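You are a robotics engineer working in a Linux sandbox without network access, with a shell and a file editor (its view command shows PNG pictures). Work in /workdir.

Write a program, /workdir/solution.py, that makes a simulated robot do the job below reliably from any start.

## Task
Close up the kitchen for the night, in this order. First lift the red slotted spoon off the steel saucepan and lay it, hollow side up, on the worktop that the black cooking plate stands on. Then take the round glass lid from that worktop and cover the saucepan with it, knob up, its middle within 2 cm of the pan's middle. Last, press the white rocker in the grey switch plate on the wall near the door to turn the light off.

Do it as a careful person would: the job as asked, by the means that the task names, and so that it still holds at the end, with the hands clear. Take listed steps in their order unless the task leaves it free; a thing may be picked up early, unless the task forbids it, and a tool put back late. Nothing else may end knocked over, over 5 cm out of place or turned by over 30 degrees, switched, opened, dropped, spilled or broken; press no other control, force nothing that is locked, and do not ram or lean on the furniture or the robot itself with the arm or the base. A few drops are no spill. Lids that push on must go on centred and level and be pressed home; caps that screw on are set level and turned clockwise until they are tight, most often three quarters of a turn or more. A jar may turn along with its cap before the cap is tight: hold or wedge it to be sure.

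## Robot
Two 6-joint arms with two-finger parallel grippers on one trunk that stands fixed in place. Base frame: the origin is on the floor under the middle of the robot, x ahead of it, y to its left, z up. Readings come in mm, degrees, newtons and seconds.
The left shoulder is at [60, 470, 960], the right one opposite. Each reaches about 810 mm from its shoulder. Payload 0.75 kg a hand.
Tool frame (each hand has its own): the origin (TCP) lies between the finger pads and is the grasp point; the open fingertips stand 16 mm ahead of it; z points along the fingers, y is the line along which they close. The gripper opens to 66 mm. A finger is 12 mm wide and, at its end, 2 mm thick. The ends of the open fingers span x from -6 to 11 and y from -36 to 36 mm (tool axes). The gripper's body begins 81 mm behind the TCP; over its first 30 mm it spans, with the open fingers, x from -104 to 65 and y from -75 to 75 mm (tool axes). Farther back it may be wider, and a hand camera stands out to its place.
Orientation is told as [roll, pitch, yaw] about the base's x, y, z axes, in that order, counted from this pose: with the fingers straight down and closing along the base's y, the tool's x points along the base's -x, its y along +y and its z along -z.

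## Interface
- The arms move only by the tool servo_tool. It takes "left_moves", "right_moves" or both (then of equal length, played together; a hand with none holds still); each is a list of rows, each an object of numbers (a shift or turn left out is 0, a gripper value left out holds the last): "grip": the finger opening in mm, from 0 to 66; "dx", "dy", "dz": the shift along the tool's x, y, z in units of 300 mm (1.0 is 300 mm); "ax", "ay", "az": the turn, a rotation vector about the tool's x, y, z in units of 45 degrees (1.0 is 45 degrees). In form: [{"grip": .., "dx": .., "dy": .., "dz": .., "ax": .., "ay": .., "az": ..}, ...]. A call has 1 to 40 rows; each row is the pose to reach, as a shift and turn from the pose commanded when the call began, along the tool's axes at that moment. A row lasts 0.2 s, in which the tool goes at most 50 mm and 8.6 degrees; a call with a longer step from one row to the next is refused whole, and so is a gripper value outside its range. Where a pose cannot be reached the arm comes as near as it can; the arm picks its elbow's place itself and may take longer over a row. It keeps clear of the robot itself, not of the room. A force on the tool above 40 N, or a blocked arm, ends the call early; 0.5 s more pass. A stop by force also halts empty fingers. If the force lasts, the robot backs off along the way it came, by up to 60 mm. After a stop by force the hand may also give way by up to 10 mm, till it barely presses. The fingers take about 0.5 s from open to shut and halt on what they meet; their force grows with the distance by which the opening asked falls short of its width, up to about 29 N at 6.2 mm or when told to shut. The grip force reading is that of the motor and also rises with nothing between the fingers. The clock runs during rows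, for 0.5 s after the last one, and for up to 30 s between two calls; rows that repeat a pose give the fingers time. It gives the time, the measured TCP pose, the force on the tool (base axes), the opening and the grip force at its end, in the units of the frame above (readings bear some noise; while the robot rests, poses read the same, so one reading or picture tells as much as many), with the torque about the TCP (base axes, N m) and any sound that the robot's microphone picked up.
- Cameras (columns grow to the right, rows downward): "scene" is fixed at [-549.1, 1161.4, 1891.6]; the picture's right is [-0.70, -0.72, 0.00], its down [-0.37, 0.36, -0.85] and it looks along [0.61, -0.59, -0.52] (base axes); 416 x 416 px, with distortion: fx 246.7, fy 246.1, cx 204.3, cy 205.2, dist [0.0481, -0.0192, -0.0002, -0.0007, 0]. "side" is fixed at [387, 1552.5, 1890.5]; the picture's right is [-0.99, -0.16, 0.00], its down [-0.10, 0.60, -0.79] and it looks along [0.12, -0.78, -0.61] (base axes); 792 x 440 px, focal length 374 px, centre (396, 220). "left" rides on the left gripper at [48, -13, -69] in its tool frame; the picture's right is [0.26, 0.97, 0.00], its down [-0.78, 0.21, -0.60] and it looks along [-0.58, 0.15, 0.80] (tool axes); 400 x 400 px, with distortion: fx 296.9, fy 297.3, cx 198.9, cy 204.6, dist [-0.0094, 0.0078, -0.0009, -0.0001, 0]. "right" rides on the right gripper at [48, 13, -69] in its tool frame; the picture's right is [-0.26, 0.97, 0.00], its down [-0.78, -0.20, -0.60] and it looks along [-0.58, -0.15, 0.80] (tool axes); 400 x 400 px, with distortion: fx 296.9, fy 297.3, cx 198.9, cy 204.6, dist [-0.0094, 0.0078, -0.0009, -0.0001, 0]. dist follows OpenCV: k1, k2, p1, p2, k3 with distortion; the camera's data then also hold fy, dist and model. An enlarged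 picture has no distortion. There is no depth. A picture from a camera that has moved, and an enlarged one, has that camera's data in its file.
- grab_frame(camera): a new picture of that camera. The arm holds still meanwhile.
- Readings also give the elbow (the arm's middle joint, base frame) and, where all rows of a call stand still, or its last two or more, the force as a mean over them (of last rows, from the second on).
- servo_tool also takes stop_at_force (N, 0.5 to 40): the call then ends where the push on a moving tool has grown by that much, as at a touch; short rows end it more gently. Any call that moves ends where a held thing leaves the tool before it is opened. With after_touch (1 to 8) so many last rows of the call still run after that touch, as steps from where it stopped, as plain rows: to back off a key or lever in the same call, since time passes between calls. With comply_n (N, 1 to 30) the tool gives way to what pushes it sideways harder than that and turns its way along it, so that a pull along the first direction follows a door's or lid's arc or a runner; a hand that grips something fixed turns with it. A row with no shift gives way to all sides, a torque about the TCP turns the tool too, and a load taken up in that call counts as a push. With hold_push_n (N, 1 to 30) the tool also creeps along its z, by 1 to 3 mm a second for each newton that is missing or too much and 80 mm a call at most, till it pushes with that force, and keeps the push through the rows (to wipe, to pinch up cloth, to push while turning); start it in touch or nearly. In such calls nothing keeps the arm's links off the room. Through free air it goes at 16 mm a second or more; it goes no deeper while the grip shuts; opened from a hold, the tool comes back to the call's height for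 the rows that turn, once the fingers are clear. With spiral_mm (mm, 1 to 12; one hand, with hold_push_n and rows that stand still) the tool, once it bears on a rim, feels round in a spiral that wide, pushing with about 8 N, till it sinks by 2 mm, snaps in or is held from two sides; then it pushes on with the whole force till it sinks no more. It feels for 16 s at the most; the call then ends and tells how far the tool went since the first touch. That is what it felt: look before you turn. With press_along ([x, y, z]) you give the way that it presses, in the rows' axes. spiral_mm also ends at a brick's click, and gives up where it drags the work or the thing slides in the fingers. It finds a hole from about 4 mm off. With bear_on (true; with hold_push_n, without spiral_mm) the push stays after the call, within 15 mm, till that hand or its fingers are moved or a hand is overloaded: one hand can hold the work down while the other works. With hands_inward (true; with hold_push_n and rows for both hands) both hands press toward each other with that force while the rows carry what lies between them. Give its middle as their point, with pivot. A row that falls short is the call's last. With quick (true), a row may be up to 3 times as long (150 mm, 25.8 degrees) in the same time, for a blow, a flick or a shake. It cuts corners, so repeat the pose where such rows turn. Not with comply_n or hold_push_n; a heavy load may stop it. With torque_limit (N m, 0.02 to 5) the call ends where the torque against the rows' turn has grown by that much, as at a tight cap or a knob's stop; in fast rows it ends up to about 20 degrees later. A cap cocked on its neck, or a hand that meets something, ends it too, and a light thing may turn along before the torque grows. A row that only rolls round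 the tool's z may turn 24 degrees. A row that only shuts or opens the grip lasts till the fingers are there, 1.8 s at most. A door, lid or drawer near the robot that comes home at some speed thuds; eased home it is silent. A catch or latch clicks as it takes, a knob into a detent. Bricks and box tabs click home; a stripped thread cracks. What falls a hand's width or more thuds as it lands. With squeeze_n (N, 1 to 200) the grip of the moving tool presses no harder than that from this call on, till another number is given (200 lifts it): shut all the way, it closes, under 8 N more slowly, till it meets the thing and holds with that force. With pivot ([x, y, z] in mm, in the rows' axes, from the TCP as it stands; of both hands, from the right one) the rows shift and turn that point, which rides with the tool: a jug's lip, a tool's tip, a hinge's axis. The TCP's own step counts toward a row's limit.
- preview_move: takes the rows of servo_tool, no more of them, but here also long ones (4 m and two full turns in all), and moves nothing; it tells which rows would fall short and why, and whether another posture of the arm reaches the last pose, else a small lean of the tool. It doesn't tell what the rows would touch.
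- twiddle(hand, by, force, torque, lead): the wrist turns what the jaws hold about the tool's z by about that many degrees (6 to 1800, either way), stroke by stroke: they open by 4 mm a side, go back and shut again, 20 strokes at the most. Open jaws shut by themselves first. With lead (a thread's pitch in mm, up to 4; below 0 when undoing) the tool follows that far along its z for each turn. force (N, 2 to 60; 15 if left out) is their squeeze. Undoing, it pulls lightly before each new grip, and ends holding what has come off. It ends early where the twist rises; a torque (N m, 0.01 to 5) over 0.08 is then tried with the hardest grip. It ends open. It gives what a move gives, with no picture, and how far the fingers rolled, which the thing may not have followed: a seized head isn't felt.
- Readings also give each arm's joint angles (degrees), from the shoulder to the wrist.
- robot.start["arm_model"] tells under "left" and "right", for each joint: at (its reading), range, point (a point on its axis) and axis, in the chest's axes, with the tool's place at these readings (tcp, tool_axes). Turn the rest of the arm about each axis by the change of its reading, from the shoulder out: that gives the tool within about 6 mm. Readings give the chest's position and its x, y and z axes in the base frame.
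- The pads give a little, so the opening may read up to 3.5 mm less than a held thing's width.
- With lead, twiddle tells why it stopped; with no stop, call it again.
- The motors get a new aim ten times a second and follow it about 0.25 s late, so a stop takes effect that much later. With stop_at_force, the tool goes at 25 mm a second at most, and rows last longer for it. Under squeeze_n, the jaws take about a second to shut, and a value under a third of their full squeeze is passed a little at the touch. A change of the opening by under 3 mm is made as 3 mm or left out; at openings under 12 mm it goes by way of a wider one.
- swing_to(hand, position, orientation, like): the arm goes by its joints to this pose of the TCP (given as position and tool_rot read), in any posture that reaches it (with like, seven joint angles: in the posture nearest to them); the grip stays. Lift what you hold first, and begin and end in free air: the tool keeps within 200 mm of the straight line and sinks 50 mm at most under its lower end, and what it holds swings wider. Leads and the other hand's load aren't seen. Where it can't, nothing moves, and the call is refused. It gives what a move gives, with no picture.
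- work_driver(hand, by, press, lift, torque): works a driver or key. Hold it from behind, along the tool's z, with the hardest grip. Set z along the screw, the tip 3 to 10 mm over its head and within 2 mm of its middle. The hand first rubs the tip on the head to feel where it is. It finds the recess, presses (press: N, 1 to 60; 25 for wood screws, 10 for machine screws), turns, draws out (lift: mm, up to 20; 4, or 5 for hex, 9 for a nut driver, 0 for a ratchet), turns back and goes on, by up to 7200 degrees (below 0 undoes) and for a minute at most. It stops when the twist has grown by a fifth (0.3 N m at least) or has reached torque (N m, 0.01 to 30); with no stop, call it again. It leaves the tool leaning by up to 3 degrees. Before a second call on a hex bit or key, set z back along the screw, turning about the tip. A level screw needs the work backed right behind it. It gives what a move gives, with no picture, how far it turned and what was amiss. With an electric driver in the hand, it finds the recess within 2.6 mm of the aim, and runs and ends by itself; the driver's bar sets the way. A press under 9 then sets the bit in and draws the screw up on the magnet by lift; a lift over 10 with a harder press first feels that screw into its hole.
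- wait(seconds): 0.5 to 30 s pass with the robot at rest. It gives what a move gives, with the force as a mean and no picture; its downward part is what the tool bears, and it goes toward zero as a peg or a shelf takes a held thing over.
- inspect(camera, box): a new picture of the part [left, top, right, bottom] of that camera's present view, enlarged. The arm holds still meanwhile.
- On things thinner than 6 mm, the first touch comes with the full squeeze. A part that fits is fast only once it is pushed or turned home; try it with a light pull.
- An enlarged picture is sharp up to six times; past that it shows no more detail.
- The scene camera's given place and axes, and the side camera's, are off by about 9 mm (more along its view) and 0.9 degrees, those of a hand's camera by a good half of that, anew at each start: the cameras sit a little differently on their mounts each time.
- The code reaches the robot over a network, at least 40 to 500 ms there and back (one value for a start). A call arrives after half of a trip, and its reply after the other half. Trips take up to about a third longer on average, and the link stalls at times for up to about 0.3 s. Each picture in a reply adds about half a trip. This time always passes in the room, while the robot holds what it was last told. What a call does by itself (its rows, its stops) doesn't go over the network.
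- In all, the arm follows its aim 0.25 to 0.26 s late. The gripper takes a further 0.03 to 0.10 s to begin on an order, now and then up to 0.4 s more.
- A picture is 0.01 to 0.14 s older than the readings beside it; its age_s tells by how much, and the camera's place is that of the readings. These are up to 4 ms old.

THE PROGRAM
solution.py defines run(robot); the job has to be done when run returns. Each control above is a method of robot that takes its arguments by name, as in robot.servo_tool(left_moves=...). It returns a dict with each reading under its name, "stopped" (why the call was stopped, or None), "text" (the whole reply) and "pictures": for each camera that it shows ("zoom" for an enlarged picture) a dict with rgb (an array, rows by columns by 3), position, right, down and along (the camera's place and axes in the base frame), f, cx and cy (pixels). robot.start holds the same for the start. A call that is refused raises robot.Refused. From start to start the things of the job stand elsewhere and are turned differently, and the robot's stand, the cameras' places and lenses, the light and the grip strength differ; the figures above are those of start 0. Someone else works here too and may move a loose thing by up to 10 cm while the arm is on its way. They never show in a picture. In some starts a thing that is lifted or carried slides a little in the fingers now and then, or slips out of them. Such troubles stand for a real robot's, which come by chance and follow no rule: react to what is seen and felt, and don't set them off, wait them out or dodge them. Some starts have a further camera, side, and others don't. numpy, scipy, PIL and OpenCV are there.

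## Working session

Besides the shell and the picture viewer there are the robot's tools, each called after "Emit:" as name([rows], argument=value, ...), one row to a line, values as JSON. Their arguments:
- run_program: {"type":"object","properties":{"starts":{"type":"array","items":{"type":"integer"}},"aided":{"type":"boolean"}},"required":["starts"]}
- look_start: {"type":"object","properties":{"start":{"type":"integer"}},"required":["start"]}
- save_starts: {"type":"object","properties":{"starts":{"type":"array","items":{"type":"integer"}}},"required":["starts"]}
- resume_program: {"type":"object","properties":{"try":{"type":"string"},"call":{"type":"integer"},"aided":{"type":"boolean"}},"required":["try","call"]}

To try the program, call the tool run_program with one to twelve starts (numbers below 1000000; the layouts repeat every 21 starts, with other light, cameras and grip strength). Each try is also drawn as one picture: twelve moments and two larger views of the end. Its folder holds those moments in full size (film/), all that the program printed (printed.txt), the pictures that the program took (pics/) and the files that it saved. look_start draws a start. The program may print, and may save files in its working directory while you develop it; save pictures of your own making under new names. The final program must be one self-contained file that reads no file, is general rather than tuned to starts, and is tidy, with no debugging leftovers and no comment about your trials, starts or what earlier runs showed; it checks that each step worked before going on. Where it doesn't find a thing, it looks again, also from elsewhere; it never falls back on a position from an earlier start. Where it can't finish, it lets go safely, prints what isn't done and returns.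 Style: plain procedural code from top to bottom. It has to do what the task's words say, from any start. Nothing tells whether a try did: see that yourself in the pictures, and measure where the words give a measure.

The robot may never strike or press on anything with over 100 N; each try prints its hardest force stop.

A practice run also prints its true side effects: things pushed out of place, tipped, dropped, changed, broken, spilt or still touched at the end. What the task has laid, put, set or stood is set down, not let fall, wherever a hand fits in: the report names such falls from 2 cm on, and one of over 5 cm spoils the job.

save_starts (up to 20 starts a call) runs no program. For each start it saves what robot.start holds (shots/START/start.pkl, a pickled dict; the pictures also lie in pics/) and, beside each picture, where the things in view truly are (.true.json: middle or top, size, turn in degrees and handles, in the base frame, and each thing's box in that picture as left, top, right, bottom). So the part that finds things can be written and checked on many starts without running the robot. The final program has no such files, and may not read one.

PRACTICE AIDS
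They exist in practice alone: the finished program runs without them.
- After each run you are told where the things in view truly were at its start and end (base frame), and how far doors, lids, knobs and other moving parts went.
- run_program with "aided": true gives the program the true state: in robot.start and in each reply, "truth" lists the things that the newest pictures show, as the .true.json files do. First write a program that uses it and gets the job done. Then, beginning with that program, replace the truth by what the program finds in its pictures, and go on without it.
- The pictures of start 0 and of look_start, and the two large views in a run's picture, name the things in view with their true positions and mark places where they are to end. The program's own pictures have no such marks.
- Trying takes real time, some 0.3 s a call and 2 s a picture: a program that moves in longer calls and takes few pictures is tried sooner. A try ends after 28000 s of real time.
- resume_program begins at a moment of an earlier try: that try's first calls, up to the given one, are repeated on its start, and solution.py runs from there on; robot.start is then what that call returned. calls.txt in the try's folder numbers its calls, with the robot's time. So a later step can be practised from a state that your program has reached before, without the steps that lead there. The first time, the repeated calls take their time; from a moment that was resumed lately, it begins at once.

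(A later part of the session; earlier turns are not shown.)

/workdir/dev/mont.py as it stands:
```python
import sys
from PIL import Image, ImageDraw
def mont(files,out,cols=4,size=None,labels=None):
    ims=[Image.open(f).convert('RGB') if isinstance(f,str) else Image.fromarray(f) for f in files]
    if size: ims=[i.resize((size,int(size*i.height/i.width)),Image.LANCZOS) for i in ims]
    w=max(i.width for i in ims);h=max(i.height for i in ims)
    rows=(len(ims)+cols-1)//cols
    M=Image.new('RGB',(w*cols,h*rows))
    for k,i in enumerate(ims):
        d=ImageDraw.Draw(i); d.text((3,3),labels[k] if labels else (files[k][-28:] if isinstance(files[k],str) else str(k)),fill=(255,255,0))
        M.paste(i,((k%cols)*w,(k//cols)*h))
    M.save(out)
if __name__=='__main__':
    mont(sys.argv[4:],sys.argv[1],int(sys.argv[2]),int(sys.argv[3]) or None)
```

```bash
cd /workdir; cat src/3*.py src/4*.py
```

```text
# ---------------------------------------------------------------- fitting shapes to pictures

def axes_of(picture):
    U, _, V = np.linalg.svd(np.array([picture['right'], picture['down'], picture['along']], float).T)
    return U @ V


def look(arm):
    """A picture of the hand's camera without distortion, with its edge maps and the arm's joints."""
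    picture = arm['robot'].grab_frame(camera=arm['side'])['pictures'][arm['side']]
    K = np.array([[picture['f'], 0, picture['cx']], [0, picture.get('fy', picture['f']), picture['cy']], [0, 0, 1.0]])
    size = picture['rgb'].shape[1::-1]
    maps = cv2.initUndistortRectifyMap(K, np.array(picture.get('dist', np.zeros(5)), float), None, K, size, cv2.CV_32FC1)
    rgb = cv2.remap(picture['rgb'].astype(np.float32), *maps, cv2.INTER_LINEAR, borderMode=cv2.BORDER_REPLICATE)
    rgb = cv2.GaussianBlur(rgb, (0, 0), 0.7)
    red = (rgb[..., 0] - rgb[..., 1]) / (rgb[..., 0] + rgb[..., 1] + 40)
    R = axes_of(picture) @ arm['axes'].T
    q = nearest(arm, picture['position'] - R @ arm['eye'], R, arm['q'], 3)
    view = dict(arm=arm, q=arm['q'] if q is None else q, width=arm['width'], K=K, size=size, rgb=rgb,
                grey=np.log(rgb.mean(2) + 25), red=2 * (red - np.median(red)), hidden=np.zeros(red.shape, bool))
    for name in ('grey', 'red'):
        soft = cv2.GaussianBlur(view[name], (0, 0), 1.3)
        slope = np.dstack(np.gradient(soft)[::-1])
        view[name + ' slope'] = slope / np.sqrt((slope ** 2).sum(2, keepdims=True) + 0.02 ** 2)
    return view


def without_fingers(view):
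    masks = [cover(view, eye_of(view['arm']), finger(view['width'], side, -58), 4) for side in (1, -1)]
    return dict(view, hidden=view['hidden'] | masks[0] | masks[1])


def eye_of(arm):
    """The camera's place and axes in the tool frame."""
    return arm['eye'] + arm['mount'][:3], spin(arm['mount'][3:]) @ arm['axes']


def camera_of(view):
    p, R = fk(view['arm'], view['q'] + view['arm']['off'])[:2]
    eye, axes = eye_of(view['arm'])
    return p + R @ eye, R @ axes


def project(view, camera, points):
    d = (points - camera[0]) @ camera[1]
    depth = np.maximum(d[..., 2:], 1.0)
    return d[..., :2] / depth * np.diag(view['K'])[:2] + view['K'][:2, 2], d[..., 2]


def sample(image, uv):
    uv = np.clip(uv, -9, 9999).astype(np.float32)
    return cv2.remap(image, uv[..., 0], uv[..., 1], cv2.INTER_LINEAR, borderMode=cv2.BORDER_REPLICATE)


def pixel(view, uv):
    """Row and column indices of places in a picture, and which of them are in plain sight."""
    inside = ((uv > 4) & (uv < np.array(view['size']) - 5)).all(-1)
    at = np.where(inside[..., None], uv + 0.5, 0).astype(int)
    at = at[..., 1], at[..., 0]
    return at, inside & ~view['hidden'][at]


def hull_of(view, camera, cloud):
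    uv, depth = project(view, camera, cloud)
    front = np.flatnonzero(depth > 6)
    if len(front) < 3:
        return front[:0], uv[:0], depth[:0]
    order = front[cv2.convexHull(uv[front].astype(np.float32), returnPoints=False)[:, 0]]
    return order, uv[order], depth[order]


def cover(view, camera, cloud, grow=0):
    mask = np.zeros(view['grey'].shape, np.uint8)
    uv = hull_of(view, camera, cloud)[1]
    if len(uv):
        cv2.fillConvexPoly(mask, np.round(uv).astype(np.int32), 1)
    return cv2.dilate(mask, np.ones((2 * grow + 1,) * 2, np.uint8)) > 0


def outline(view, camera, cloud, gap=5.0):
    """Points on the silhouette of a convex part, their pixels and the outward normals there."""
    order, uv, depth = hull_of(view, camera, cloud)
    if len(order) < 3:
        return np.zeros((0, 3)), np.zeros((0, 2)), np.zeros((0, 2))
    side = np.roll(uv, -1, 0) - uv
    length = norm(side) + 1e-9
    ends = np.cumsum(length)
    count = int(np.clip(ends[-1] / gap, 8, 1500))
    at = (np.arange(count) + 0.5) * ends[-1] / count
    k = np.searchsorted(ends, at)
    nxt = (k + 1) % len(order)
    t = (at - ends[k] + length[k]) / length[k]
    pixels = uv[k] + side[k] * t[:, None]
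    t = t * depth[k] / (t * depth[k] + (1 - t) * depth[nxt])
    points = cloud[order[k]] + (cloud[order[nxt]] - cloud[order[k]]) * t[:, None]
    return points, pixels, side[k][:, ::-1] * [1, -1] / length[k][:, None]


def find_edges(image, uv, normals, reach, sign):
    """For each point the best edge along its normal: the distance to it, and its strength."""
    t = np.arange(-reach - 1.5, reach + 1.6, 0.5)
    spots = uv[:, None] + t[None, :, None] * normals[:, None]
    aside = (normals[:, ::-1] * [1, -1])[:, None]
    profile = sum(sample(image, spots + k * aside) for k in (-1.5, 0, 1.5)) / 3
    slope = (profile[:, 4:] - profile[:, :-4]) / 2
    slope = slope * sign if sign else abs(slope)
    a, b, c = slope[:, :-2], slope[:, 1:-1], slope[:, 2:]
    t = t[3:-3]
    worth = np.where((b >= a) & (b > c) & (b > 0), np.sqrt(abs(b)) * np.exp(-0.5 * (t / reach) ** 2), 0)
    pick = (np.arange(len(uv)), worth.argmax(1))
    a, b, c = a[pick], b[pick], c[pick]
    shift = t[pick[1]] + 0.25 * np.clip((a - c) / np.minimum(a - 2 * b + c, -1e-9), -1, 1)
    return shift, np.where(worth[pick] > 0, b, 0)


def match(view, camera, shape, reach):
    """Pairs the outline of a shape with edges: model points, their edges' planes and which were found."""
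    points, planes, found, parts = [np.zeros((0, 3))], [np.zeros((0, 3))], [np.zeros(0, bool)], [np.zeros(0, int)]
    for number, (cloud, channel, sign) in enumerate(shape):
        spots, uv, normals = outline(view, camera, cloud)
        seen = pixel(view, uv)[1]
        if not seen.any():
            continue
        spots, uv, normals = spots[seen], uv[seen], normals[seen]
        depth = project(view, camera, spots)[1]
        slack = np.maximum(1, 200 / depth)
        shift, strength = find_edges(view[channel], uv, normals, reach * min(np.median(slack), 3), sign)
        lines = np.c_[normals, -(normals * uv).sum(1) - shift]
        points.append(spots)
        planes.append(lines @ view['K'] / (depth * slack)[:, None])
        found.append(strength > 0.015)
        parts.append(np.full(len(spots), number))
    return [np.concatenate(each) for each in (points, planes, found, parts)]


def track(view, camera, shape, start, prior, spread, reaches=(5, 4, 3, 2.5, 2, 2)):
    """Pulls a pose onto the picture's edges, held to `prior` by `spread` (mm and degrees)."""
    by = np.r_[start[0] - prior[0], turn_between(prior[1], start[1])]
    hold = 1 / np.array(spread, float) ** 2
    for reach in reaches:
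        points, planes, found, parts = match(view, within(shifted(prior, by), camera), shape, reach)
        pull = planes @ camera[1].T
        for _ in range(3):
            pose = shifted(prior, by)
            miss = ((points @ pose[1].T + pose[0] - camera[0]) * pull).sum(1)
            weight = found / (1 + (miss * 3 / reach) ** 2) / 2
            J = np.c_[pull, np.radians(np.cross(points, pull @ pose[1]))]
            by = by - np.linalg.solve(J.T @ (J * weight[:, None]) + np.diag(hold), J.T @ (weight * miss) + hold * by)
    good = found & (abs(miss) < 1.0)
    shares = np.bincount(parts, good, len(shape)) / (np.bincount(parts, minlength=len(shape)) + 3.0)
    return dict(pose=shifted(prior, by), shares=shares, count=good.sum(), points=points[good], planes=planes[good])


def rate(view, camera, shape, places, R):
    """How well the edges of a picture fit a shape at each of many places, up to 1."""
    origins = ((places - camera[0]) @ camera[1]).astype(np.float32)[:, None]
    focal, middle = np.diag(view['K'])[:2].astype(np.float32), view['K'][:2, 2].astype(np.float32)
    total, weight = np.zeros(len(places)), 12.0
    for cloud, channel, sign in shape:
        points, uv, normals = outline(view, within((places.mean(0), R), camera), cloud, 3)
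        keep = np.flatnonzero((abs(uv - middle) < middle + 30).all(1))
        keep = keep[np.linspace(0, len(keep) - 1, min(len(keep), 24)).astype(int)]
        d = origins + (points[keep] @ R.T @ camera[1]).astype(np.float32)
        at, seen = pixel(view, d[..., :2] / np.maximum(d[..., 2:], 1) * focal + middle)
        slope = view[channel + ' slope'][at]
        across = (slope * normals[keep].astype(np.float32)).sum(-1)
        fit = sign * across * abs(across) if sign else 2 * across ** 2 - (slope ** 2).sum(-1)
        total += (fit * seen).sum(1)
        weight = weight + 0.8 * seen.sum(1)
    return total / weight


def best_fit(view, camera, shape, places, turns, spread, about=np.zeros(3)):
    """The best of the poses that put the shape's point `about` at one of the places, refined."""
    if not len(places):
        return None
    scores = np.array([rate(view, camera, shape, places - R @ about, R) for R in turns])
    best = None
    for _ in range(3):
        i, j = np.unravel_index(scores.argmax(), scores.shape)
        start = places[j] - turns[i] @ about, turns[i]
        fit = track(view, camera, shape, start, start, spread)
        fit['score'] = rate(view, camera, shape, fit['pose'][0][None], fit['pose'][1])[0]
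        if best is None or fit['score'] > best['score']:
            best = fit
        scores[:, norm(places - places[j]) < 14] = -1
    return best


def under_pixels(view, camera, mask, normal, levels):
    """Where the rays through a mask's pixels meet the planes at these levels along `normal`."""
    rows, columns = np.nonzero(mask[::3, ::3])
    rays = np.c_[3 * columns, 3 * rows, np.ones(len(rows))] @ np.linalg.inv(view['K']).T @ camera[1].T
    depth = (np.array(levels, float)[:, None] - camera[0] @ normal) / (rays @ normal + 1e-9)
    return (camera[0] + rays * depth[..., None])[(depth > 60) & (depth < 900)]


def fit_mount(arm, views):
    """Finds the camera's true place on the hand from the dark fingers in its pictures."""
    view = dict(views[0], grey=np.max([each['grey'] for each in views], 0))
    camera = arm['eye'], arm['axes']
    shape = [(finger(view['width'], side, -22), 'grey', 1) for side in (1, -1)]
    points, _, normals = map(np.vstack, zip(*[outline(view, camera, part[0]) for part in shape]))
    shifts = block(*[np.arange(-12, 13, 1.5)] * 3)
    uv = project(view, camera, points + shifts[:, None])[0]
    soft = cv2.GaussianBlur(view['grey'], (0, 0), 2)
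    start = shifts[(sample(soft, uv + 4 * normals) - sample(soft, uv - 4 * normals)).mean(1).argmax()], np.eye(3)
    fit = track(view, camera, shape, start, start, [3, 3, 3, 0.01, 0.01, 0.01], (4, 3, 2, 1.5, 1))
    arm['mount'] = arm['seat'] = np.r_[-fit['pose'][0], 0, 0, 0]


def sighting(view, fit, doubt):
    """Boils a fit down to six linear conditions on the thing's pose in the camera's frame.

    The fit's distance is doubted by `doubt` mm, and its tilt in proportion.
    """
    p, R = within(camera_of(view), fit['pose'])
    planes, points = fit['planes'], fit['points']
    tilting = np.radians(np.cross(points @ R.T, planes))
    Q = np.linalg.qr(np.c_[planes, tilting])[0]
    panning = np.radians(np.cross(points @ R.T + p, planes))
    play = Q.T @ np.c_[planes, 0.25 * panning, doubt * planes @ p / norm(p), doubt / 5 * tilting]
    terms = (planes[:, :, None] * np.c_[points, np.ones(len(points))][:, None]).reshape(-1, 12)
    return view, np.linalg.solve(np.linalg.cholesky(2 * np.eye(6) + play @ play.T), Q.T @ terms)


def calibrate(arm, things):
    """Fits the joints' offsets, the camera's mount and the things' poses to all sightings."""
    free = [0, 1, 3, 4, 5, 6]
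    spread = np.concatenate([[2, 2, 2, 3, 3, 3, 1.2, 1, 1.2, 0.5, 0.5, 0.5]] + [thing['spread'] for thing in things])

    def misses(x):
        by = (x * spread).reshape(-1, 6)
        arm['off'][free], arm['mount'] = by[0], arm['seat'] + by[1]
        out = []
        for thing, change in zip(things, by[2:]):
            thing['pose'] = shifted(thing['prior'], change)
            for view, rows in thing['sightings']:
                p, R = within(camera_of(view), thing['pose'])
                out.append(rows @ np.c_[R, p].ravel())
        return np.array(out)

    x, weights = np.zeros(len(spread)), 1.0
    for lenience in (300, 100, 30, 15, 15):
        x = least_squares(lambda x: np.r_[x, (misses(x) * weights).ravel()], x, method='lm', ftol=1e-5).x
        weights = 1 / np.sqrt(1 + norm(misses(x))[:, None] ** 2 / lenience)


# ---------------------------------------------------------------- finding the things

def plain_view(view, name):
    """The view without the fingers, a held lid's dark and steel parts, or a spoon in the way."""
    view = without_fingers(view)
    arm = view['arm']
    if name != 'spoon':
        view['hidden'] |= cv2.dilate(view['red'], np.ones((5, 5))) > 0.4
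    if name == 'pan' and arm['load'] and arm['load'][0] == 'lid':
        camera = within(arm['load'][1], eye_of(arm))
        view['hidden'] |= cover(view, camera, np.r_[ring(12, 18), ring(21, 40), ring(19, 48)], 3)
        view['hidden'] |= (cover(view, camera, np.r_[ring(91, 1), ring(91, -3), ring(81, -9)], 3)
                           & ~(cover(view, camera, ring(76, 2)) & cover(view, camera, ring(76, -9))))
    return view


def trusted(fit, score=0.4, count=30):
    return fit is not None and fit['score'] > score and fit['count'] >= count


def find_anywhere(view, name, heights):
    """Searches a whole picture for a thing at any of these heights."""
    view, camera = plain_view(view, name), camera_of(view)
    turns, about, seeds, spread = [np.eye(3)], np.zeros(3), ~view['hidden'], [30, 30, 20, 5, 5, 0.01]
    if name == 'lid':
        about, seeds = KNOB, seeds & (view['grey'] < np.median(view['grey']))
    if name == 'spoon':
        about, seeds = BOWL[:32].mean(0), cv2.GaussianBlur(view['red'], (0, 0), 5) > 0.35
        turns, spread = [turn('z', yaw) for yaw in range(0, 360, 4)], [30, 30, 20, 10, 5, 10]
    places = under_pixels(view, camera, seeds, UP, np.array(heights) + about[2])
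    fit = best_fit(view, camera, SHAPES[name], places, turns, spread, about)
    return fit if trusted(fit, 0.47, 45) and fit['score'] * fit['count'] > 32 else None


def find_near(view, name, pose, span, spread=(8, 8, 3, 1, 1)):
    """Searches a picture for a thing within `span` of a pose."""
    view, camera = plain_view(view, name), camera_of(view)
    step = max(1.5, span / 14, norm(pose[0] - camera[0]) / 150)
    across = np.arange(-(span // step), span // step + 1) * step
    places = pose[0] + block(across, across, across[abs(across) < 2 * spread[2]])
    turns, spread = [pose[1]], np.r_[spread, 0.01]
    if name == 'spoon':
        turns, spread[3:] = [turn('z', yaw) @ pose[1] for yaw in range(-6, 7, 2)], (8, spread[4] + 1, 5)
    return best_fit(view, camera, SHAPES[name], places, turns, spread)


def find_held(view, name, held):
    """The pose of a held thing in the tool frame, or None where the picture doesn't tell."""
    across = np.arange(-9, 9.1, 1.5)
    if name == 'lid':
        pinch, rolls, spread = KNOB, np.arange(-21, 21.1, 3), [4, 4, 4, 4, 4, 0.01]
    else:
        pinch, rolls, spread = -held[0] @ held[1] * [1, 0, 0] - 3 * UP, [0], [4, 2, 4, 15, 5, 3]
    places = (held[0] + held[1] @ pinch) * [1, 0, 1] + block(across, [-1, 1], across)
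    level = np.cross([0, 1, 0], held[1][:, 2])
    turns = [turn('y', swing) @ spin(roll * level) @ held[1] for swing in np.arange(-30, 30.1, 2) for roll in rolls]
    fit = best_fit(without_fingers(view), eye_of(view['arm']), HELD_SHAPES[name], places, turns, spread, pinch)
    return fit['pose'] if trusted(fit, 0.36) else None


def with_handle(views, world):
    """The pan's pose, turned so that its x runs along its handle."""
    turns, scores = [turn('z', yaw) for yaw in np.arange(0, 360, 1.5)], 0
    for view in views:
        view, camera = without_fingers(view), camera_of(view)
        for cloud, _, _ in SHAPES['spoon']:
            view['hidden'] |= cover(view, within(world['spoon'], camera), cloud, 4)
        places = world['pan'][0] + block([-1, 1], [-1, 1], [0])
        scores = scores + np.array([max(rate(view, camera, SHAPES['handle'], places, R).max(), 0) for R in turns])
    return world['pan'][0], turns[np.argmax(scores)]


CELL = 4.0
CELLS = block(np.arange(150, 1000, CELL), np.arange(100, 1300, CELL), [WORKTOP]).reshape(213, 300, 3)


def map_worktop(views, world):
    """Maps, for each cell of the worktop, the distance to the cooking plate and to anything but bare top."""
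    votes = np.zeros((4,) + CELLS.shape[:2])
    for view in views:
        view, camera = without_fingers(view), camera_of(view)
        view['hidden'] |= cover(view, within(world['pan'], camera), np.r_[ring(90, 0), ring(86, -89)], 2)
        for name, frame in (('spoon', 'spoon'), ('handle', 'pan')):
            for cloud, _, _ in SHAPES[name]:
                view['hidden'] |= cover(view, within(world[frame], camera), cloud, 4)
        at, seen = pixel(view, project(view, camera, CELLS)[0])
        rgb = cv2.GaussianBlur(view['rgb'], (0, 0), 1.5) + 10
        shade = rgb / np.median(rgb[view['grey'] > np.percentile(view['grey'], 65)], 0)
        dark = shade.mean(2) < 0.42
        tinted = np.ptp(shade, axis=2) > 0.25 * shade.mean(2)
        edged = cv2.dilate(norm(view['grey slope']), np.ones((3, 3))) > 0.62
        votes += np.array([seen, dark[at] & ~tinted[at], (dark | tinted | edged)[at], edged[at]]) * seen
    count = np.maximum(votes[0], 1)
    off_lid = norm(CELLS[..., :2] - world['lid'][0][:2]) > 100
    near_pan = norm(CELLS[..., :2] - world['pan'][0][:2]) < 330
    plate = ((votes[1] / count > 0.5) | (votes[0] == 0)) & off_lid & near_pan
    plate = cv2.morphologyEx(plate.astype(np.uint8), cv2.MORPH_OPEN, np.ones((5, 5))) > 0
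    front = front_edge(votes[3] / count, votes[0] > 0, world)
    bare = (votes[2] / count < 0.5) & (votes[0] > 0) & (front > 0)
    world['plate'], world['bare'] = (CELL * cv2.distanceTransform(mask.astype(np.uint8), cv2.DIST_L2, 5)
                                     for mask in (~plate | (front < 0), bare))


def front_edge(edged, seen, world):
    """How far each cell lies behind the worktop's front edge, the last long line before the lid."""
    x, y = CELLS[..., 0], CELLS[..., 1]
    beside = seen & (abs(y - world['lid'][0][1] + 120) < 260)
    lines = []
    for skew in np.radians(np.arange(-7, 7.1, 0.5)):
        behind = x + skew * (y - world['lid'][0][1])
        row = (behind[beside] // CELL).astype(int)
        share = np.bincount(row, edged[beside]) / (np.bincount(row) + 15)
        lines += [(share[k], (k + 0.5) * CELL, skew) for k in range(min(len(share), int(world['lid'][0][0] - 80) // 4))]
    best = max(lines)[0]
    last = max(at for share, at, _ in lines if share > 0.7 * best)
    _, at, skew = max(each for each in lines if last - 20 < each[1] <= last)
    return x + skew * (y - world['lid'][0][1]) - at - CELL


def on_map(field, points):
    at = np.clip(np.round((points[..., :2] - CELLS[0, 0, :2]) / CELL).astype(int), 0, np.array(field.shape) - 1)
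    return field[at[..., 0], at[..., 1]]
```

```bash
cd /workdir; cat src/5*.py src/6*.py
```

```text
# ---------------------------------------------------------------- planning

# Things as balls (x, y, z, radius) in their own frames; the hand's include a margin.
BODY = [(35, 0, -100, 42), (48, -13, -75, 28), (-78, 0, -100, 40), (-85, 0, -135, 42), (0, 50, -100, 40),
        (0, -50, -100, 40), (0, 0, -150, 50), (0, 0, -200, 55)]
FINGER = [(2, 11, 6), (4, -5, 11), (9, -25, 18), (14, -52, 27)]
TIPS = np.r_[finger(38, 1, -20), finger(38, -1, -20)]
BALLS = {'spoon': np.array([(x, 0, -3, 13) for x in range(-150, 70, 30)]
                           + [(x, y, 6, 16) for x, y in ((85, 0), (112, 18), (112, -18), (145, 0))], float),
         'lid': np.c_[ring(82, -1, count=20), np.full(20, 8.0)]}


def posts_of(world, target):
    """What stands about, as upright prisms: the ends of a stroke, a ring radius, half a width, the top."""
    pan, lid, spoon = world['pan'], world['lid'], world['spoon']
    posts = [(pan, 0, 0, 86, 3, 0), (pan, 0, 0, 0, 86, -84), (pan, 95, 245, 0, 14, 8)]
    if target != 'lid':
        posts += [(lid, 0, 0, 0, 90, 5), (lid, 0, 0, 0, 50, 22), (lid, 0, 0, 0, 20, 49)]
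    if target != 'spoon':
        posts += [(spoon, -150, 70, 0, 13, 8), (spoon, 95, 128, 0, 33, 19)]
    return np.array([[*(p + a * R[:, 0])[:2], *((b - a) * R[:2, 0]), around, half, p[2] + max(a * R[2, 0], b * R[2, 0]) + top]
                     for (p, R), a, b, around, half, top in posts])


def clearance(arm, world, posts, path, width, load=None):
    """The least room that the forearm, the hand and its load have on a path."""
    tool = np.array(BODY + [(0, side * (width / 2 + y), z, r) for y, z, r in FINGER for side in (1, -1)], float)
    if load:
        name, (p, R) = load
        tool = np.r_[tool, np.c_[p + BALLS[name][:, :3] @ R.T, BALLS[name][:, 3] + 20]]
    balls = []
    for q in path:
        p, R, elbow, wrist = fk(arm, q)
        balls += [np.c_[p + tool[:, :3] @ R.T, tool[:, 3]], np.c_[np.linspace(elbow, wrist, 5), np.full(5, 45)]]
    balls = np.vstack(balls)
    offset = balls[:, None, :2] - posts[:, :2]
    along = np.clip((offset * posts[:, 2:4]).sum(2) / (norm(posts[:, 2:4]) ** 2 + 1e-9), 0, 1)
    aside = abs(norm(offset - along[..., None] * posts[:, 2:4]) - posts[:, 4]) - posts[:, 5]
    aside = np.c_[aside, on_map(world['plate'], balls)]
    above = balls[:, 2:3] - np.r_[posts[:, 6], PLATE_TOP + 3]
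    room = (np.hypot(np.maximum(aside, 0), np.maximum(above, 0)).min(1) - balls[:, 3])
    return min(room.min(), (balls[:, 2] - balls[:, 3] - WORKTOP)[balls[:, 3] > 20].min())


def inward(arm, p):
    return -unit(heading(p - arm['shoulder']))


def way_out(arm, q, direction, length):
    """Postures that leave straight in a direction, then bend toward the shoulder as far as the reach needs."""
    p = fk(arm, q)[0]
    first = line(arm, q, p + 13 * direction, step=5)
    for pull in (0, 0.4, 0.8, 1.5) if first else ():
        rest = line(arm, first[-1], p + length * direction + pull * (length - 13) * inward(arm, p))
        if rest and strain(rest[-1]) < np.inf:
            return first + rest
    return None


def strain(q):
    """How awkward a posture of the left arm is."""
    if abs(q[0]) > 100 or q[3] < 25 or abs(q[4]) > 115 or q[5] < 14:
        return np.inf
    return 0.02 * abs(q[4]) + 0.2 * max(0, abs(q[6]) - 150) + 0.15 * max(0, 30 - q[5]) + 0.25 * max(0, 40 - q[3])


def choose(arm, world, target, options, width):
    """The cheapest of the options (cost, hand pose) that the open hand can reach, lift from and back out of."""
    posts, best, least = posts_of(world, target), None, np.inf
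    for cost, (p, R) in sorted(options, key=lambda option: option[0]):
        if cost >= least:
            break
        for q in ik(arm, p, R, 5):
            total = cost + strain(q) + 0.1 * max(0, abs(q[6] - arm['q'][6]) - 250)
            if total >= least or clearance(arm, world, posts, [q], width) < 0:
                continue
            up, back = way_out(arm, q, UP, 40), way_out(arm, q, -R[:, 2], 55)
            room = clearance(arm, world, posts, (up + back)[::2], width) if up and back else -1
            total += 0.2 * max(0, 15 - room)
            if room >= 0 and total < least:
                best, least = dict(q=q, pose=(p, R), up=up, back=back), total
    return best


def raised(arm, q, height):
    """A posture with the same tool rotation at least this high, drawn in as far as the reach needs."""
    p, R = fk(arm, q)[:2]
    for pull in range(0, 300, 15):
        above = nearest(arm, np.r_[p[:2], max(p[2], height)] + pull * inward(arm, p), R, q, 75)
        if above is not None and above[3] > 30 and above[5] > 10:
            return above
    return q


def travel(arm, world, goal, close=np.inf):
    """Moves to a posture by the lowest route that is clear. Tells why the arm stopped early, if it did."""
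    start, load = joints(arm), arm['load']
    posts = posts_of(world, load[0] if load else None)
    need = min(25, clearance(arm, world, posts, [start, goal], arm['width'], load) - 2)
    routes = [[]]
    for height in (1060, 1120, 1180, 1240, 1300):
        first, last = raised(arm, start, height), raised(arm, goal, height)
        routes += [[first], [last], [first, last]]
    best, most = None, -np.inf
    for stops in routes:
        path = [q for a, b in zip([start] + stops, stops + [goal]) for q in blend(arm, a, b, 20 if load else 30)]
        room = clearance(arm, world, posts, path, arm['width'], load)
        if room > most:
            best, most = path, room
        if room >= need:
            break
    return go(arm, best, close)


def viewpoint(arm, target, distance, roll, tilts, aside=0):
    """A posture from which the camera has the target above the fingers in its picture, or None."""
    ray = arm['axes'] @ [0, -0.22, 1]
    for away, tilt, _ in block(distance + np.arange(0, 181, 45), tilts, [0]):
        R = tool_frame(heading(target - arm['shoulder']) + aside, tilt, roll)
        p = target - R @ (arm['eye'] + away * ray)
        for q in ik(arm, p, R, 4):
            if strain(q) < np.inf and q[3] > 35 and p[2] > REST['pan'] + 110:
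                return q
    return None


def grasps(arm, world, name):
    """Options (cost, hand pose) for taking a thing: the spoon by its shaft, the lid by its knob."""
    p, R = world[name]
    options = []
    if name == 'spoon':
        level = turn('z', heading(R[:, 0])) @ turn('y', -math.degrees(math.asin(R[2, 0])))
        for back, tilt, side in block([58, 72, 86, 100, 120], range(-50, 51, 10), range(-42, 43, 6)):
            for flip in (0, 180):
                T = level @ turn('z', flip) @ turn('x', side) @ turn('y', -tilt) @ DOWN
                grasp = p + R @ [-back, 0, -2.5]
                short = max(3, (WORKTOP + 1 - grasp[2] - (TIPS @ T.T)[:, 2].min()) / -T[2, 2])
                cost = 0.05 * back + 0.03 * abs(tilt - 20) + 0.15 * abs(side) + flip / 20 + 0.5 * short
                if short < 13:
                    options.append((cost, (grasp - short * T[:, 2], T)))
        return options
    for tilt in range(20, 66, 5):
        seated = world['pan'][0] + LID_SEAT * UP + KNOB
        if choose(arm, world, name, knob_grasps(arm, seated, tilt - 4), 66):
            options += [(cost + 0.15 * tilt, hand) for cost, hand in knob_grasps(arm, p + R @ KNOB, tilt)]
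    return options


def knob_grasps(arm, knob, tilt):
    frames = {aside: tool_frame(heading(knob - arm['shoulder']) + aside, tilt) for aside in range(-45, 46, 15)}
    return [(0.05 * abs(aside), (knob - 2 * T[:, 2], T)) for aside, T in frames.items()]


def spoon_places(arm, world):
    """Options (cost, hand pose) for laying the held spoon, hollow side up, on bare worktop."""
    held = arm['load'][1]
    spots = CELLS[::3, ::3][world['bare'][::3, ::3] > 20]
    options = []
    for yaw in range(0, 360, 8):
        R = turn('z', yaw)
        balls = spots[:, None] + BALLS['spoon'][:, :3] @ R.T
        room = np.minimum(on_map(world['bare'], balls), norm(balls[..., :2] - world['lid'][0][:2]) - 90)
        room = (room - BALLS['spoon'][:, 3]).min(1)
        swing = abs(wrap(yaw - heading((pose_of(arm)[1] @ held[1])[:, 0])))
        costs = 0.25 * np.maximum(55 - room, 0) + 0.01 * norm(spots - world['pan'][0]) + 0.02 * swing
        for dip in (0, 12, -12, 25, -25):
            p, T = hand_for((np.zeros(3), R @ turn('y', dip)), held)
            p[2] = max(2 - (TIPS @ T.T)[:, 2].min(), 9 - 3 * T[2, 2])
            reach = norm(spots + p - arm['hand'] * T[:, 2] - arm['shoulder']) < arm['upper'] + arm['fore'] - 5
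            options += [(costs[k] + 0.7 * abs(dip), (spots[k] + p, T)) for k in np.flatnonzero(reach & (room > 8))]
    return options


def lid_places(arm, world, above):
    """Options (cost, hand pose) for holding the lid level this far above its seat on the pan."""
    held, seat = arm['load'][1], world['pan'][0] + (LID_SEAT + above) * UP
    radial = heading(seat - arm['shoulder'])
    facing = heading(held[1][2])
    options = []
    for aside in range(-45, 46, 5):
        for dip in (0, -3, -6, -10):
            R = turn('z', radial + aside) @ turn('y', dip) @ turn('z', -facing)
            options.append((0.05 * abs(aside) + 2 * abs(dip), hand_for((seat, R), held)))
    return options


# ---------------------------------------------------------------- the job

# Hand poses from which the worktop is scanned: azimuth and distance from the shoulder, height, tilt.
SCAN = [(-5, 410, 1300, 55), (15, 420, 1290, 45), (35, 460, 1280, 42), (52, 500, 1260, 46)]
WIDER_SCAN = [(65, 520, 1260, 55), (40, 540, 1300, 65), (20, 500, 1330, 68), (-5, 480, 1330, 68), (-25, 430, 1300, 55)]
OPENING = {'spoon': 46, 'lid': 66}
HELD_WIDTH = {'spoon': (10, 29), 'lid': (30, 44)}


def scan_posture(arm, azimuth, out, height, tilt):
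    p = arm['shoulder'] * [1, 1, 0] + out * unit(azimuth) + height * UP
    return min(ik(arm, p, tool_frame(azimuth, tilt, 165)), key=strain)


def look_from(arm, q):
    if follow(arm, blend(arm, joints(arm), q, 35)):
        raise RuntimeError('the arm was stopped on its way to a look')
    return look(arm)


def settle(arm, views, world):
    """Calibrates the arm on the things in these views, and gives their refined poses."""
    for span, doubt, spread in ((45, 20, (30, 30, 15, 5, 5)), (10, 5, (6, 6, 3, 1, 1)), (5, 2, (4, 4, 2, 1, 1))):
        things = []
        for name in REST:
            p, R = world[name]
            fits = [(view, find_near(view, name, world[name], span, spread)) for view in views]
            things.append(dict(prior=(np.r_[p[:2], REST[name]], turn('z', heading(R[:, 0]))),
                               spread=[50, 50, 2, 8, 2, 10] if name == 'spoon' else [50, 50, 0.7, 0.3, 0.3, 0.01],
                               sightings=[sighting(view, fit, doubt) for view, fit in fits if trusted(fit, 0.45, 45)]))
        calibrate(arm, things)
        world = {name: thing['pose'] for name, thing in zip(REST, things)}
    return world


def survey(arm):
    """Finds the pan, the spoon, the lid and the bare worktop, and calibrates the arm on them."""
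    follow(arm, blend(arm, joints(arm), raised(arm, joints(arm), 1260)))
    views, finds = [], {name: [] for name in REST}
    for poses in (SCAN, WIDER_SCAN):
        fresh = [look_from(arm, scan_posture(arm, *each)) for each in poses]
        views += fresh
        fit_mount(arm, views)
        for name in REST:
            fits = [find_anywhere(view, name, REST[name] + np.arange(-30, 31, 15)) for view in fresh]
            finds[name] += [fit for fit in fits if fit]
        if all(finds.values()):
            break
    else:
        raise RuntimeError('not found: ' + ', '.join(name for name in REST if not finds[name]))
    world = {name: max(fits, key=lambda fit: fit['score'] * fit['count'])['pose'] for name, fits in finds.items()}
    from_above = list(views)
    for name, distance, roll, tilts, aside in (('lid', 380, 90, range(15, 70, 5), 25), ('lid', 400, 0, range(10, 60, 5), -10),
                                               ('pan', 310, 0, range(15, 60, 5), 15), ('pan', 300, 90, range(35, 80, 5), -25),
                                               ('pan', 350, 165, range(35, 90, 5), 0)):
        q = viewpoint(arm, world[name][0], distance, roll, tilts, aside)
        if q is not None:
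            views.append(look_from(arm, q))
    world = settle(arm, views, world)
    world['pan'] = with_handle(views, world)
    map_worktop(from_above + views[-1:], world)
    return world


def seek(arm, world, name):
    """Looks for a thing from above, first where it last was, then over the whole worktop."""
    first = viewpoint(arm, world[name][0], 300, 165, range(30, 90, 5))
    postures = [first] * (first is not None) + [scan_posture(arm, *each) for each in SCAN + WIDER_SCAN]
    heights = [REST[name]] if name == 'pan' else np.r_[world[name][0][2], np.arange(WORKTOP + 8, REST['pan'] + 20, 22)]
    for q in postures:
        travel(arm, world, q)
        view = look(arm)
        fit = find_anywhere(view, name, heights)
        if fit:
            world[name] = fit['pose']
            if name == 'pan':
                world[name] = with_handle([view], world)
            return
    raise RuntimeError('the %s is nowhere to be seen' % name)


def holds(arm):
    low, high = HELD_WIDTH[arm['load'][0]]
    return low < arm['width'] < high


def let_go(arm, world, width):
    """Opens the fingers and backs the hand out along them."""
    if arm['load']:
        name, held = arm['load']
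        p, R = pose_of(arm)
        world[name], arm['load'] = (p + R @ held[0], R @ held[1]), None
    grip(arm, width)
    p, R = pose_of(arm)
    way = way_out(arm, joints(arm), -R[:, 2], 55) or line(arm, joints(arm), p + 30 * UP + 50 * inward(arm, p))
    follow(arm, way or blend(arm, joints(arm), raised(arm, joints(arm), p[2] + 60)))
    grip(arm, 66)


def check_load(arm):
    """Tells whether the load is still held, and notes how it now sits in the fingers."""
    if not holds(arm):
        return False
    name, held = arm['load']
    arm['load'] = name, find_held(look(arm), name, held) or held
    return True


def pick_up(arm, world, name):
    """Takes a thing and lifts it clear, with a last look from just before it."""
    for _ in range(8):
        plan = choose(arm, world, name, grasps(arm, world, name), OPENING[name])
        if not plan:
            raise RuntimeError('the %s lies where the hand cannot take it' % name)
        travel(arm, world, plan['back'][-1], 3)
        fit = find_near(look(arm), name, world[name], 12)
        if not trusted(fit):
            seek(arm, world, name)
            continue
        hand = within(world[name], plan['pose'])
        p = fit['pose'][0] + fit['pose'][1] @ hand[0]
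        world[name] = fit['pose']
        plan = choose(arm, world, name, [(0, (p, plan['pose'][1]))], OPENING[name])
        if not plan or abs(plan['back'][-1] - joints(arm)).max() > 30:
            continue
        grip(arm, OPENING[name])
        if not go(arm, plan['back'][::-1] + [plan['q']]):
            arm['load'] = name, within(pose_of(arm), world[name])
            grip(arm, 0)
            if holds(arm) and not follow(arm, plan['up']) and check_load(arm):
                return
        give_up_load(arm, world, plan)
        seek(arm, world, name)
    raise RuntimeError('the %s could not be picked up' % name)


def give_up_load(arm, world, plan):
    """Frees the hand after a failure; what it still holds goes back to where it was taken from."""
    if arm['load'] and holds(arm):
        if norm(pose_of(arm)[0] - plan['pose'][0]) > 70:
            travel(arm, world, plan['up'][-1])
        follow(arm, blend(arm, joints(arm), plan['q'], 6), learn=False)
    let_go(arm, world, max(46, arm['width'] + 15) if arm['width'] < 50 else 66)


def spoon_lies_well(world):
    p, R = world['spoon']
    balls = p + BALLS['spoon'][:, :3] @ R.T
    return p[2] < WORKTOP + 20 and abs(R[2, 0]) < 0.08 and slant(R) < 35 and on_map(world['bare'], balls).min() > 4


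def lay_spoon(arm, world):
    for _ in range(5):
        pick_up(arm, world, 'spoon')
        plan = None
        for _ in range(3):
            last, plan = plan, choose(arm, world, 'spoon', spoon_places(arm, world), 38)
            if not plan:
                raise RuntimeError('there is no room for the spoon on the worktop')
            if last and norm(plan['pose'][0] - last['pose'][0]) < 40 and abs(plan['q'] - last['q']).max() < 15:
                break
            travel(arm, world, plan['up'][-1], 4)
            if not check_load(arm):
                break
        laid = holds(arm)
        if laid:
            go(arm, blend(arm, joints(arm), plan['up'][2], 10))
            follow(arm, plan['up'][1::-1] + [plan['q']], learn=False)
            laid = holds(arm)
        let_go(arm, world, 38)
        seek(arm, world, 'spoon')
        if laid and spoon_lies_well(world):
            return
    raise RuntimeError('the spoon does not lie well on the worktop')


def sight_pan(arm, world):
    """Carries the lid to just before the pan and finds the pan through the glass."""
    plan = choose(arm, world, 'lid', lid_places(arm, world, 1.5), 66)
    if not plan:
        raise RuntimeError('the lid cannot be brought over the pan')
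    p, R = plan['pose']
    for back, above in ((115, 70), (190, 120), (260, 160)):
        q = raised(arm, nearest(arm, p + back * inward(arm, p), R, plan['q']), p[2] + above)
        travel(arm, world, q)
        if not check_load(arm):
            return False
        view = look(arm)
        for span in (12, 110):
            fit = find_near(view, 'pan', world['pan'], span)
            if trusted(fit):
                moved = norm(fit['pose'][0] - world['pan'][0])
                world['pan'] = fit['pose']
                return moved < 20 and back == 115
    return False


def lid_sits_well(world):
    p, R = world['lid']
    return slant(R) < 2.5 and abs(p[2] - world['pan'][0][2] - LID_SEAT) < 5 and norm((p - world['pan'][0])[:2]) < 15


def cover_pan(arm, world):
    for _ in range(5):
        pick_up(arm, world, 'lid')
        for _ in range(4):
            if sight_pan(arm, world) or not holds(arm):
                break
        for _ in range(2):
            plan = holds(arm) and choose(arm, world, 'lid', lid_places(arm, world, 1.5), 66)
            if plan:
                go(arm, blend(arm, joints(arm), plan['up'][-1], 15))
                check_load(arm)
        plan = holds(arm) and choose(arm, world, 'lid', lid_places(arm, world, 1.5), 66)
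        if plan:
            go(arm, plan['up'][:1:-1], 1.5)
            follow(arm, plan['up'][1::-1] + [plan['q']], learn=False)
        let_go(arm, world, 66)
        seek(arm, world, 'lid')
        if lid_sits_well(world):
            return
    raise RuntimeError('the lid does not sit on the pan')
```

```bash
cd /workdir; cat src/7*.py; cat dev/rp.py; cat dev/ed.py; cat /tmp/onlyswitch.py /tmp/noswitch.py
```

```text
# The right arm's way to a posture that faces the wall: it leans back over its shoulder before it turns.
UPRIGHT = np.array([0.0, -45, 0, 100, 0, 70, 0])
LEANING = np.array([0.0, -71, 0, 97, 0, 99, 0])
FACING = np.array([-90.0, -71, 0, 97, 0, 99, 0])
ON_WALL = turn('z', 180) @ turn('x', 90)
OFF_WALL = ON_WALL[:, 2]


def find_rocker(view, walls):
    view, camera = without_fingers(view), camera_of(view)
    seeds = ~view['hidden'] & (view['grey'] > np.median(view['grey']) - 0.4)
    places = under_pixels(view, camera, seeds, OFF_WALL, walls)
    fit = best_fit(view, camera, SHAPES['rocker'], places, [ON_WALL], [20, 20, 20, 8, 5, 5])
    return fit['pose'] if trusted(fit, 0.45, 22) and fit['shares'][0] > 0.65 else None


def before_spot(spot, R, gap):
    """Where the TCP stands when the fingertips are this far before a spot of the wall."""
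    back = OFF_WALL - R[:, 2]
    return spot - R @ [2.7, 0, 16] + gap * back / (back @ OFF_WALL)


def wall_room(arm, q, spot):
    """The room that the hand's body, and the elbow, keep from the wall."""
    p, R, elbow, _ = fk(arm, q)
    body = np.array(BODY)
    return ((p + body[:, :3] @ R.T - spot) @ OFF_WALL - body[:, 3]).min(), (elbow - spot) @ OFF_WALL - 50


def reach_out(arm, q):
    """How far the wrist stands before the shoulder's upright axis; on it the arm cannot be steered."""
    return (fk(arm, q)[3] - arm['shoulder']) @ unit(arm['sign'] * q[0])


def switch_route(arm, spot):
    """The stops from the leaning posture to one from which the fingers can press a spot of the wall."""
    best, most = None, 0
    for azimuth, tilt, _ in block(range(-130, -49, 5), range(52, 130, 5), [0]):
        R = tool_frame(azimuth, tilt)
        for q in ik(arm, before_spot(spot, R, 0), R, 6) if -R[:, 2] @ OFF_WALL > 0.72 else ():
            way = [q] + [nearest(arm, before_spot(spot, R, gap), R, q, 50) for gap in (30, 60)]
            if any(each is None or each[5] < 20 or abs(each[0]) > 80 or abs(each[4]) > 140 for each in way):
                continue
            side = np.sign(reach_out(arm, q))
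            hand, elbow = np.min([wall_room(arm, each, spot) for each in way], 0)
            limits = np.delete(np.minimum(way - arm['range'][:, 0], arm['range'][:, 1] - way), 2, 1).min()
            worth = min(min(side * reach_out(arm, each) for each in way), 4 * hand, elbow, 7 * limits,
                        15 * (min(each[1] for each in way) + 81), 95)
            worth -= 25 * (1 + R[:, 2] @ OFF_WALL)
            if worth > most:
                best, most = [UPRIGHT, way[2] + [40, 0, 0, 0, 0, 0, 0]] * int(side > 0) + [way[2]], worth
    if best is None:
        raise RuntimeError('the switch is out of reach')
    return best


def brightness(robot):
    return robot.grab_frame(camera='scene')['pictures']['scene']['rgb'].mean()


def switch_off(arm):
    for q in (UPRIGHT, LEANING, FACING):
        swing(arm, q)
    rocker = None
    for turned, nod in ((0, 0), (-22, 0), (22, 0), (0, -18), (0, 15), (-45, 0), (45, 0)):
        view = look_from(arm, FACING + [turned, 0, 0, 0, 0, nod, 0])
        if not turned and not nod:
            fit_mount(arm, [view])
        rocker = find_rocker(view, arm['shoulder'][1] - np.arange(80, 400, 14))
        if rocker:
            break
    else:
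        raise RuntimeError('the light switch was not found')
    half = 16
    route = switch_route(arm, rocker[0] + half * UP)
    for q in [LEANING] + route:
        swing(arm, q)
    R = fk(arm, route[-1])[1]
    for gap in (60, 30):
        go(arm, line(arm, joints(arm), before_spot(rocker[0] + half * UP, R, gap), R))
        before = look(arm)
        rocker = find_rocker(before, rocker[0][1] + np.arange(-24, 25, 4)) or rocker
    there = joints(arm)
    spot = rocker[0] + half * UP
    grip(arm, 0)
    go(arm, line(arm, joints(arm), before_spot(spot, R, 14), R), 1.5)
    for gap in np.arange(9, -13, -3):
        stop = follow(arm, line(arm, joints(arm), before_spot(spot, R, 0) + gap * OFF_WALL, R, 1.5), learn=False)
        _say('EXP', gap, pose_of(arm)[0] - before_spot(spot, R, 0), LOG[-1].get('right_ft_force'), brightness(arm['robot']), TRUE['light switch rocker'].get('now'))
        if stop or (pose_of(arm)[0] - before_spot(spot, R, 0))[1] - gap > 8:
            break
    go(arm, blend(arm, joints(arm), there, 10))
    grip(arm, 66)
    after = look(arm)
    _say('EXP light', before['rgb'].mean(), after['rgb'].mean(), turn_between(ON_WALL, rocker[1]), turn_between(ON_WALL, (find_rocker(after, rocker[0][1] + np.arange(-18, 19, 4)) or (0, ON_WALL))[1]))
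    go(arm, blend(arm, joints(arm), route[-1]))


def run(robot):
    left, right = make_arm(robot, 'left'), make_arm(robot, 'right')
    try:
        world = survey(left)
        lay_spoon(left, world)
        cover_pan(left, world)
    except RuntimeError as trouble:
        print('Not done:', trouble)
    switch_off(right)
import sys, pickle, glob, time, copy; sys.path.insert(0,'/workdir/dev')
from types import SimpleNamespace
from mont import mont
exec(''.join(open(f).read() for f in sorted(glob.glob('/workdir/src/*.py'))))
np.set_printoptions(precision=1,suppress=True,linewidth=200)
def load(run): return pickle.load(open(f'/workdir/runs/{run}/log.pkl','rb'))
def frames(L): return {l['n']:l for l in L if l['tag']=='grab_frame' and 'arm' in l}
def view_of(l,arm=None):
    a=copy.deepcopy(l['arm']); a['robot']=SimpleNamespace(grab_frame=lambda camera:l)
    v=look(a); v['n']=l['n']; v['truth']={t['name']:t for t in l.get('truth') or []}
    if arm is not None: v['arm']=arm
    return v
def dots(im,uv,col,s=1):
    for u,v in uv:
        if abs(u)<5000 and abs(v)<5000: cv2.circle(im,(int(((u+.5)*s-.5)*16),int(((v+.5)*s-.5)*16)),12,col,-1,cv2.LINE_AA,4)
def show(view,sets=(),s=1.5,gamma=.7):
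    im=cv2.resize((255*(np.clip(view['rgb'],0,255)/255)**gamma).astype(np.uint8),None,fx=s,fy=s,interpolation=cv2.INTER_CUBIC)
    for uv,col in sets: dots(im,uv,col,s)
    return im
G,Rd,B,Y=(0,255,0),(255,60,60),(60,160,255),(255,255,0)
def lines(view,camera,name,pose,col=G):
    return [(outline(view,within(pose,camera),C,5)[1],col) for C,_,_ in SHAPES[name]]
def fingers(view,col=Y):
    return [(outline(view,eye_of(view['arm']),finger(view['width'],s,-40),6)[1],col) for s in (1,-1)]
def world_of(L): return [l for l in L if l['tag']=='world'][0]
def sub(f,old,new):
    p='/workdir/src/'+f if not f.startswith('/') else f
    import glob; p=glob.glob(p+'*')[0]; s=open(p).read()
    assert s.count(old)==1,(f,s.count(old),old[:60]); open(p,'w').write(s.replace(old,new))
def fn(f,name,new):
    import glob,re; p=glob.glob('/workdir/src/'+f+'*')[0]; s=open(p).read()
    i=s.index('def %s('%name); m=re.search(r'\n\n\n(?=\S)',s[i:]); j=i+m.start() if m else len(s.rstrip('\n'))
    open(p,'w').write(s[:i]+new.strip('\n')+s[j:] if new.strip() else s[:i]+s[j:].lstrip('\n'))
def _run(robot): switch_off(make_arm(robot,'right'))
def switch_off(arm): pass
```

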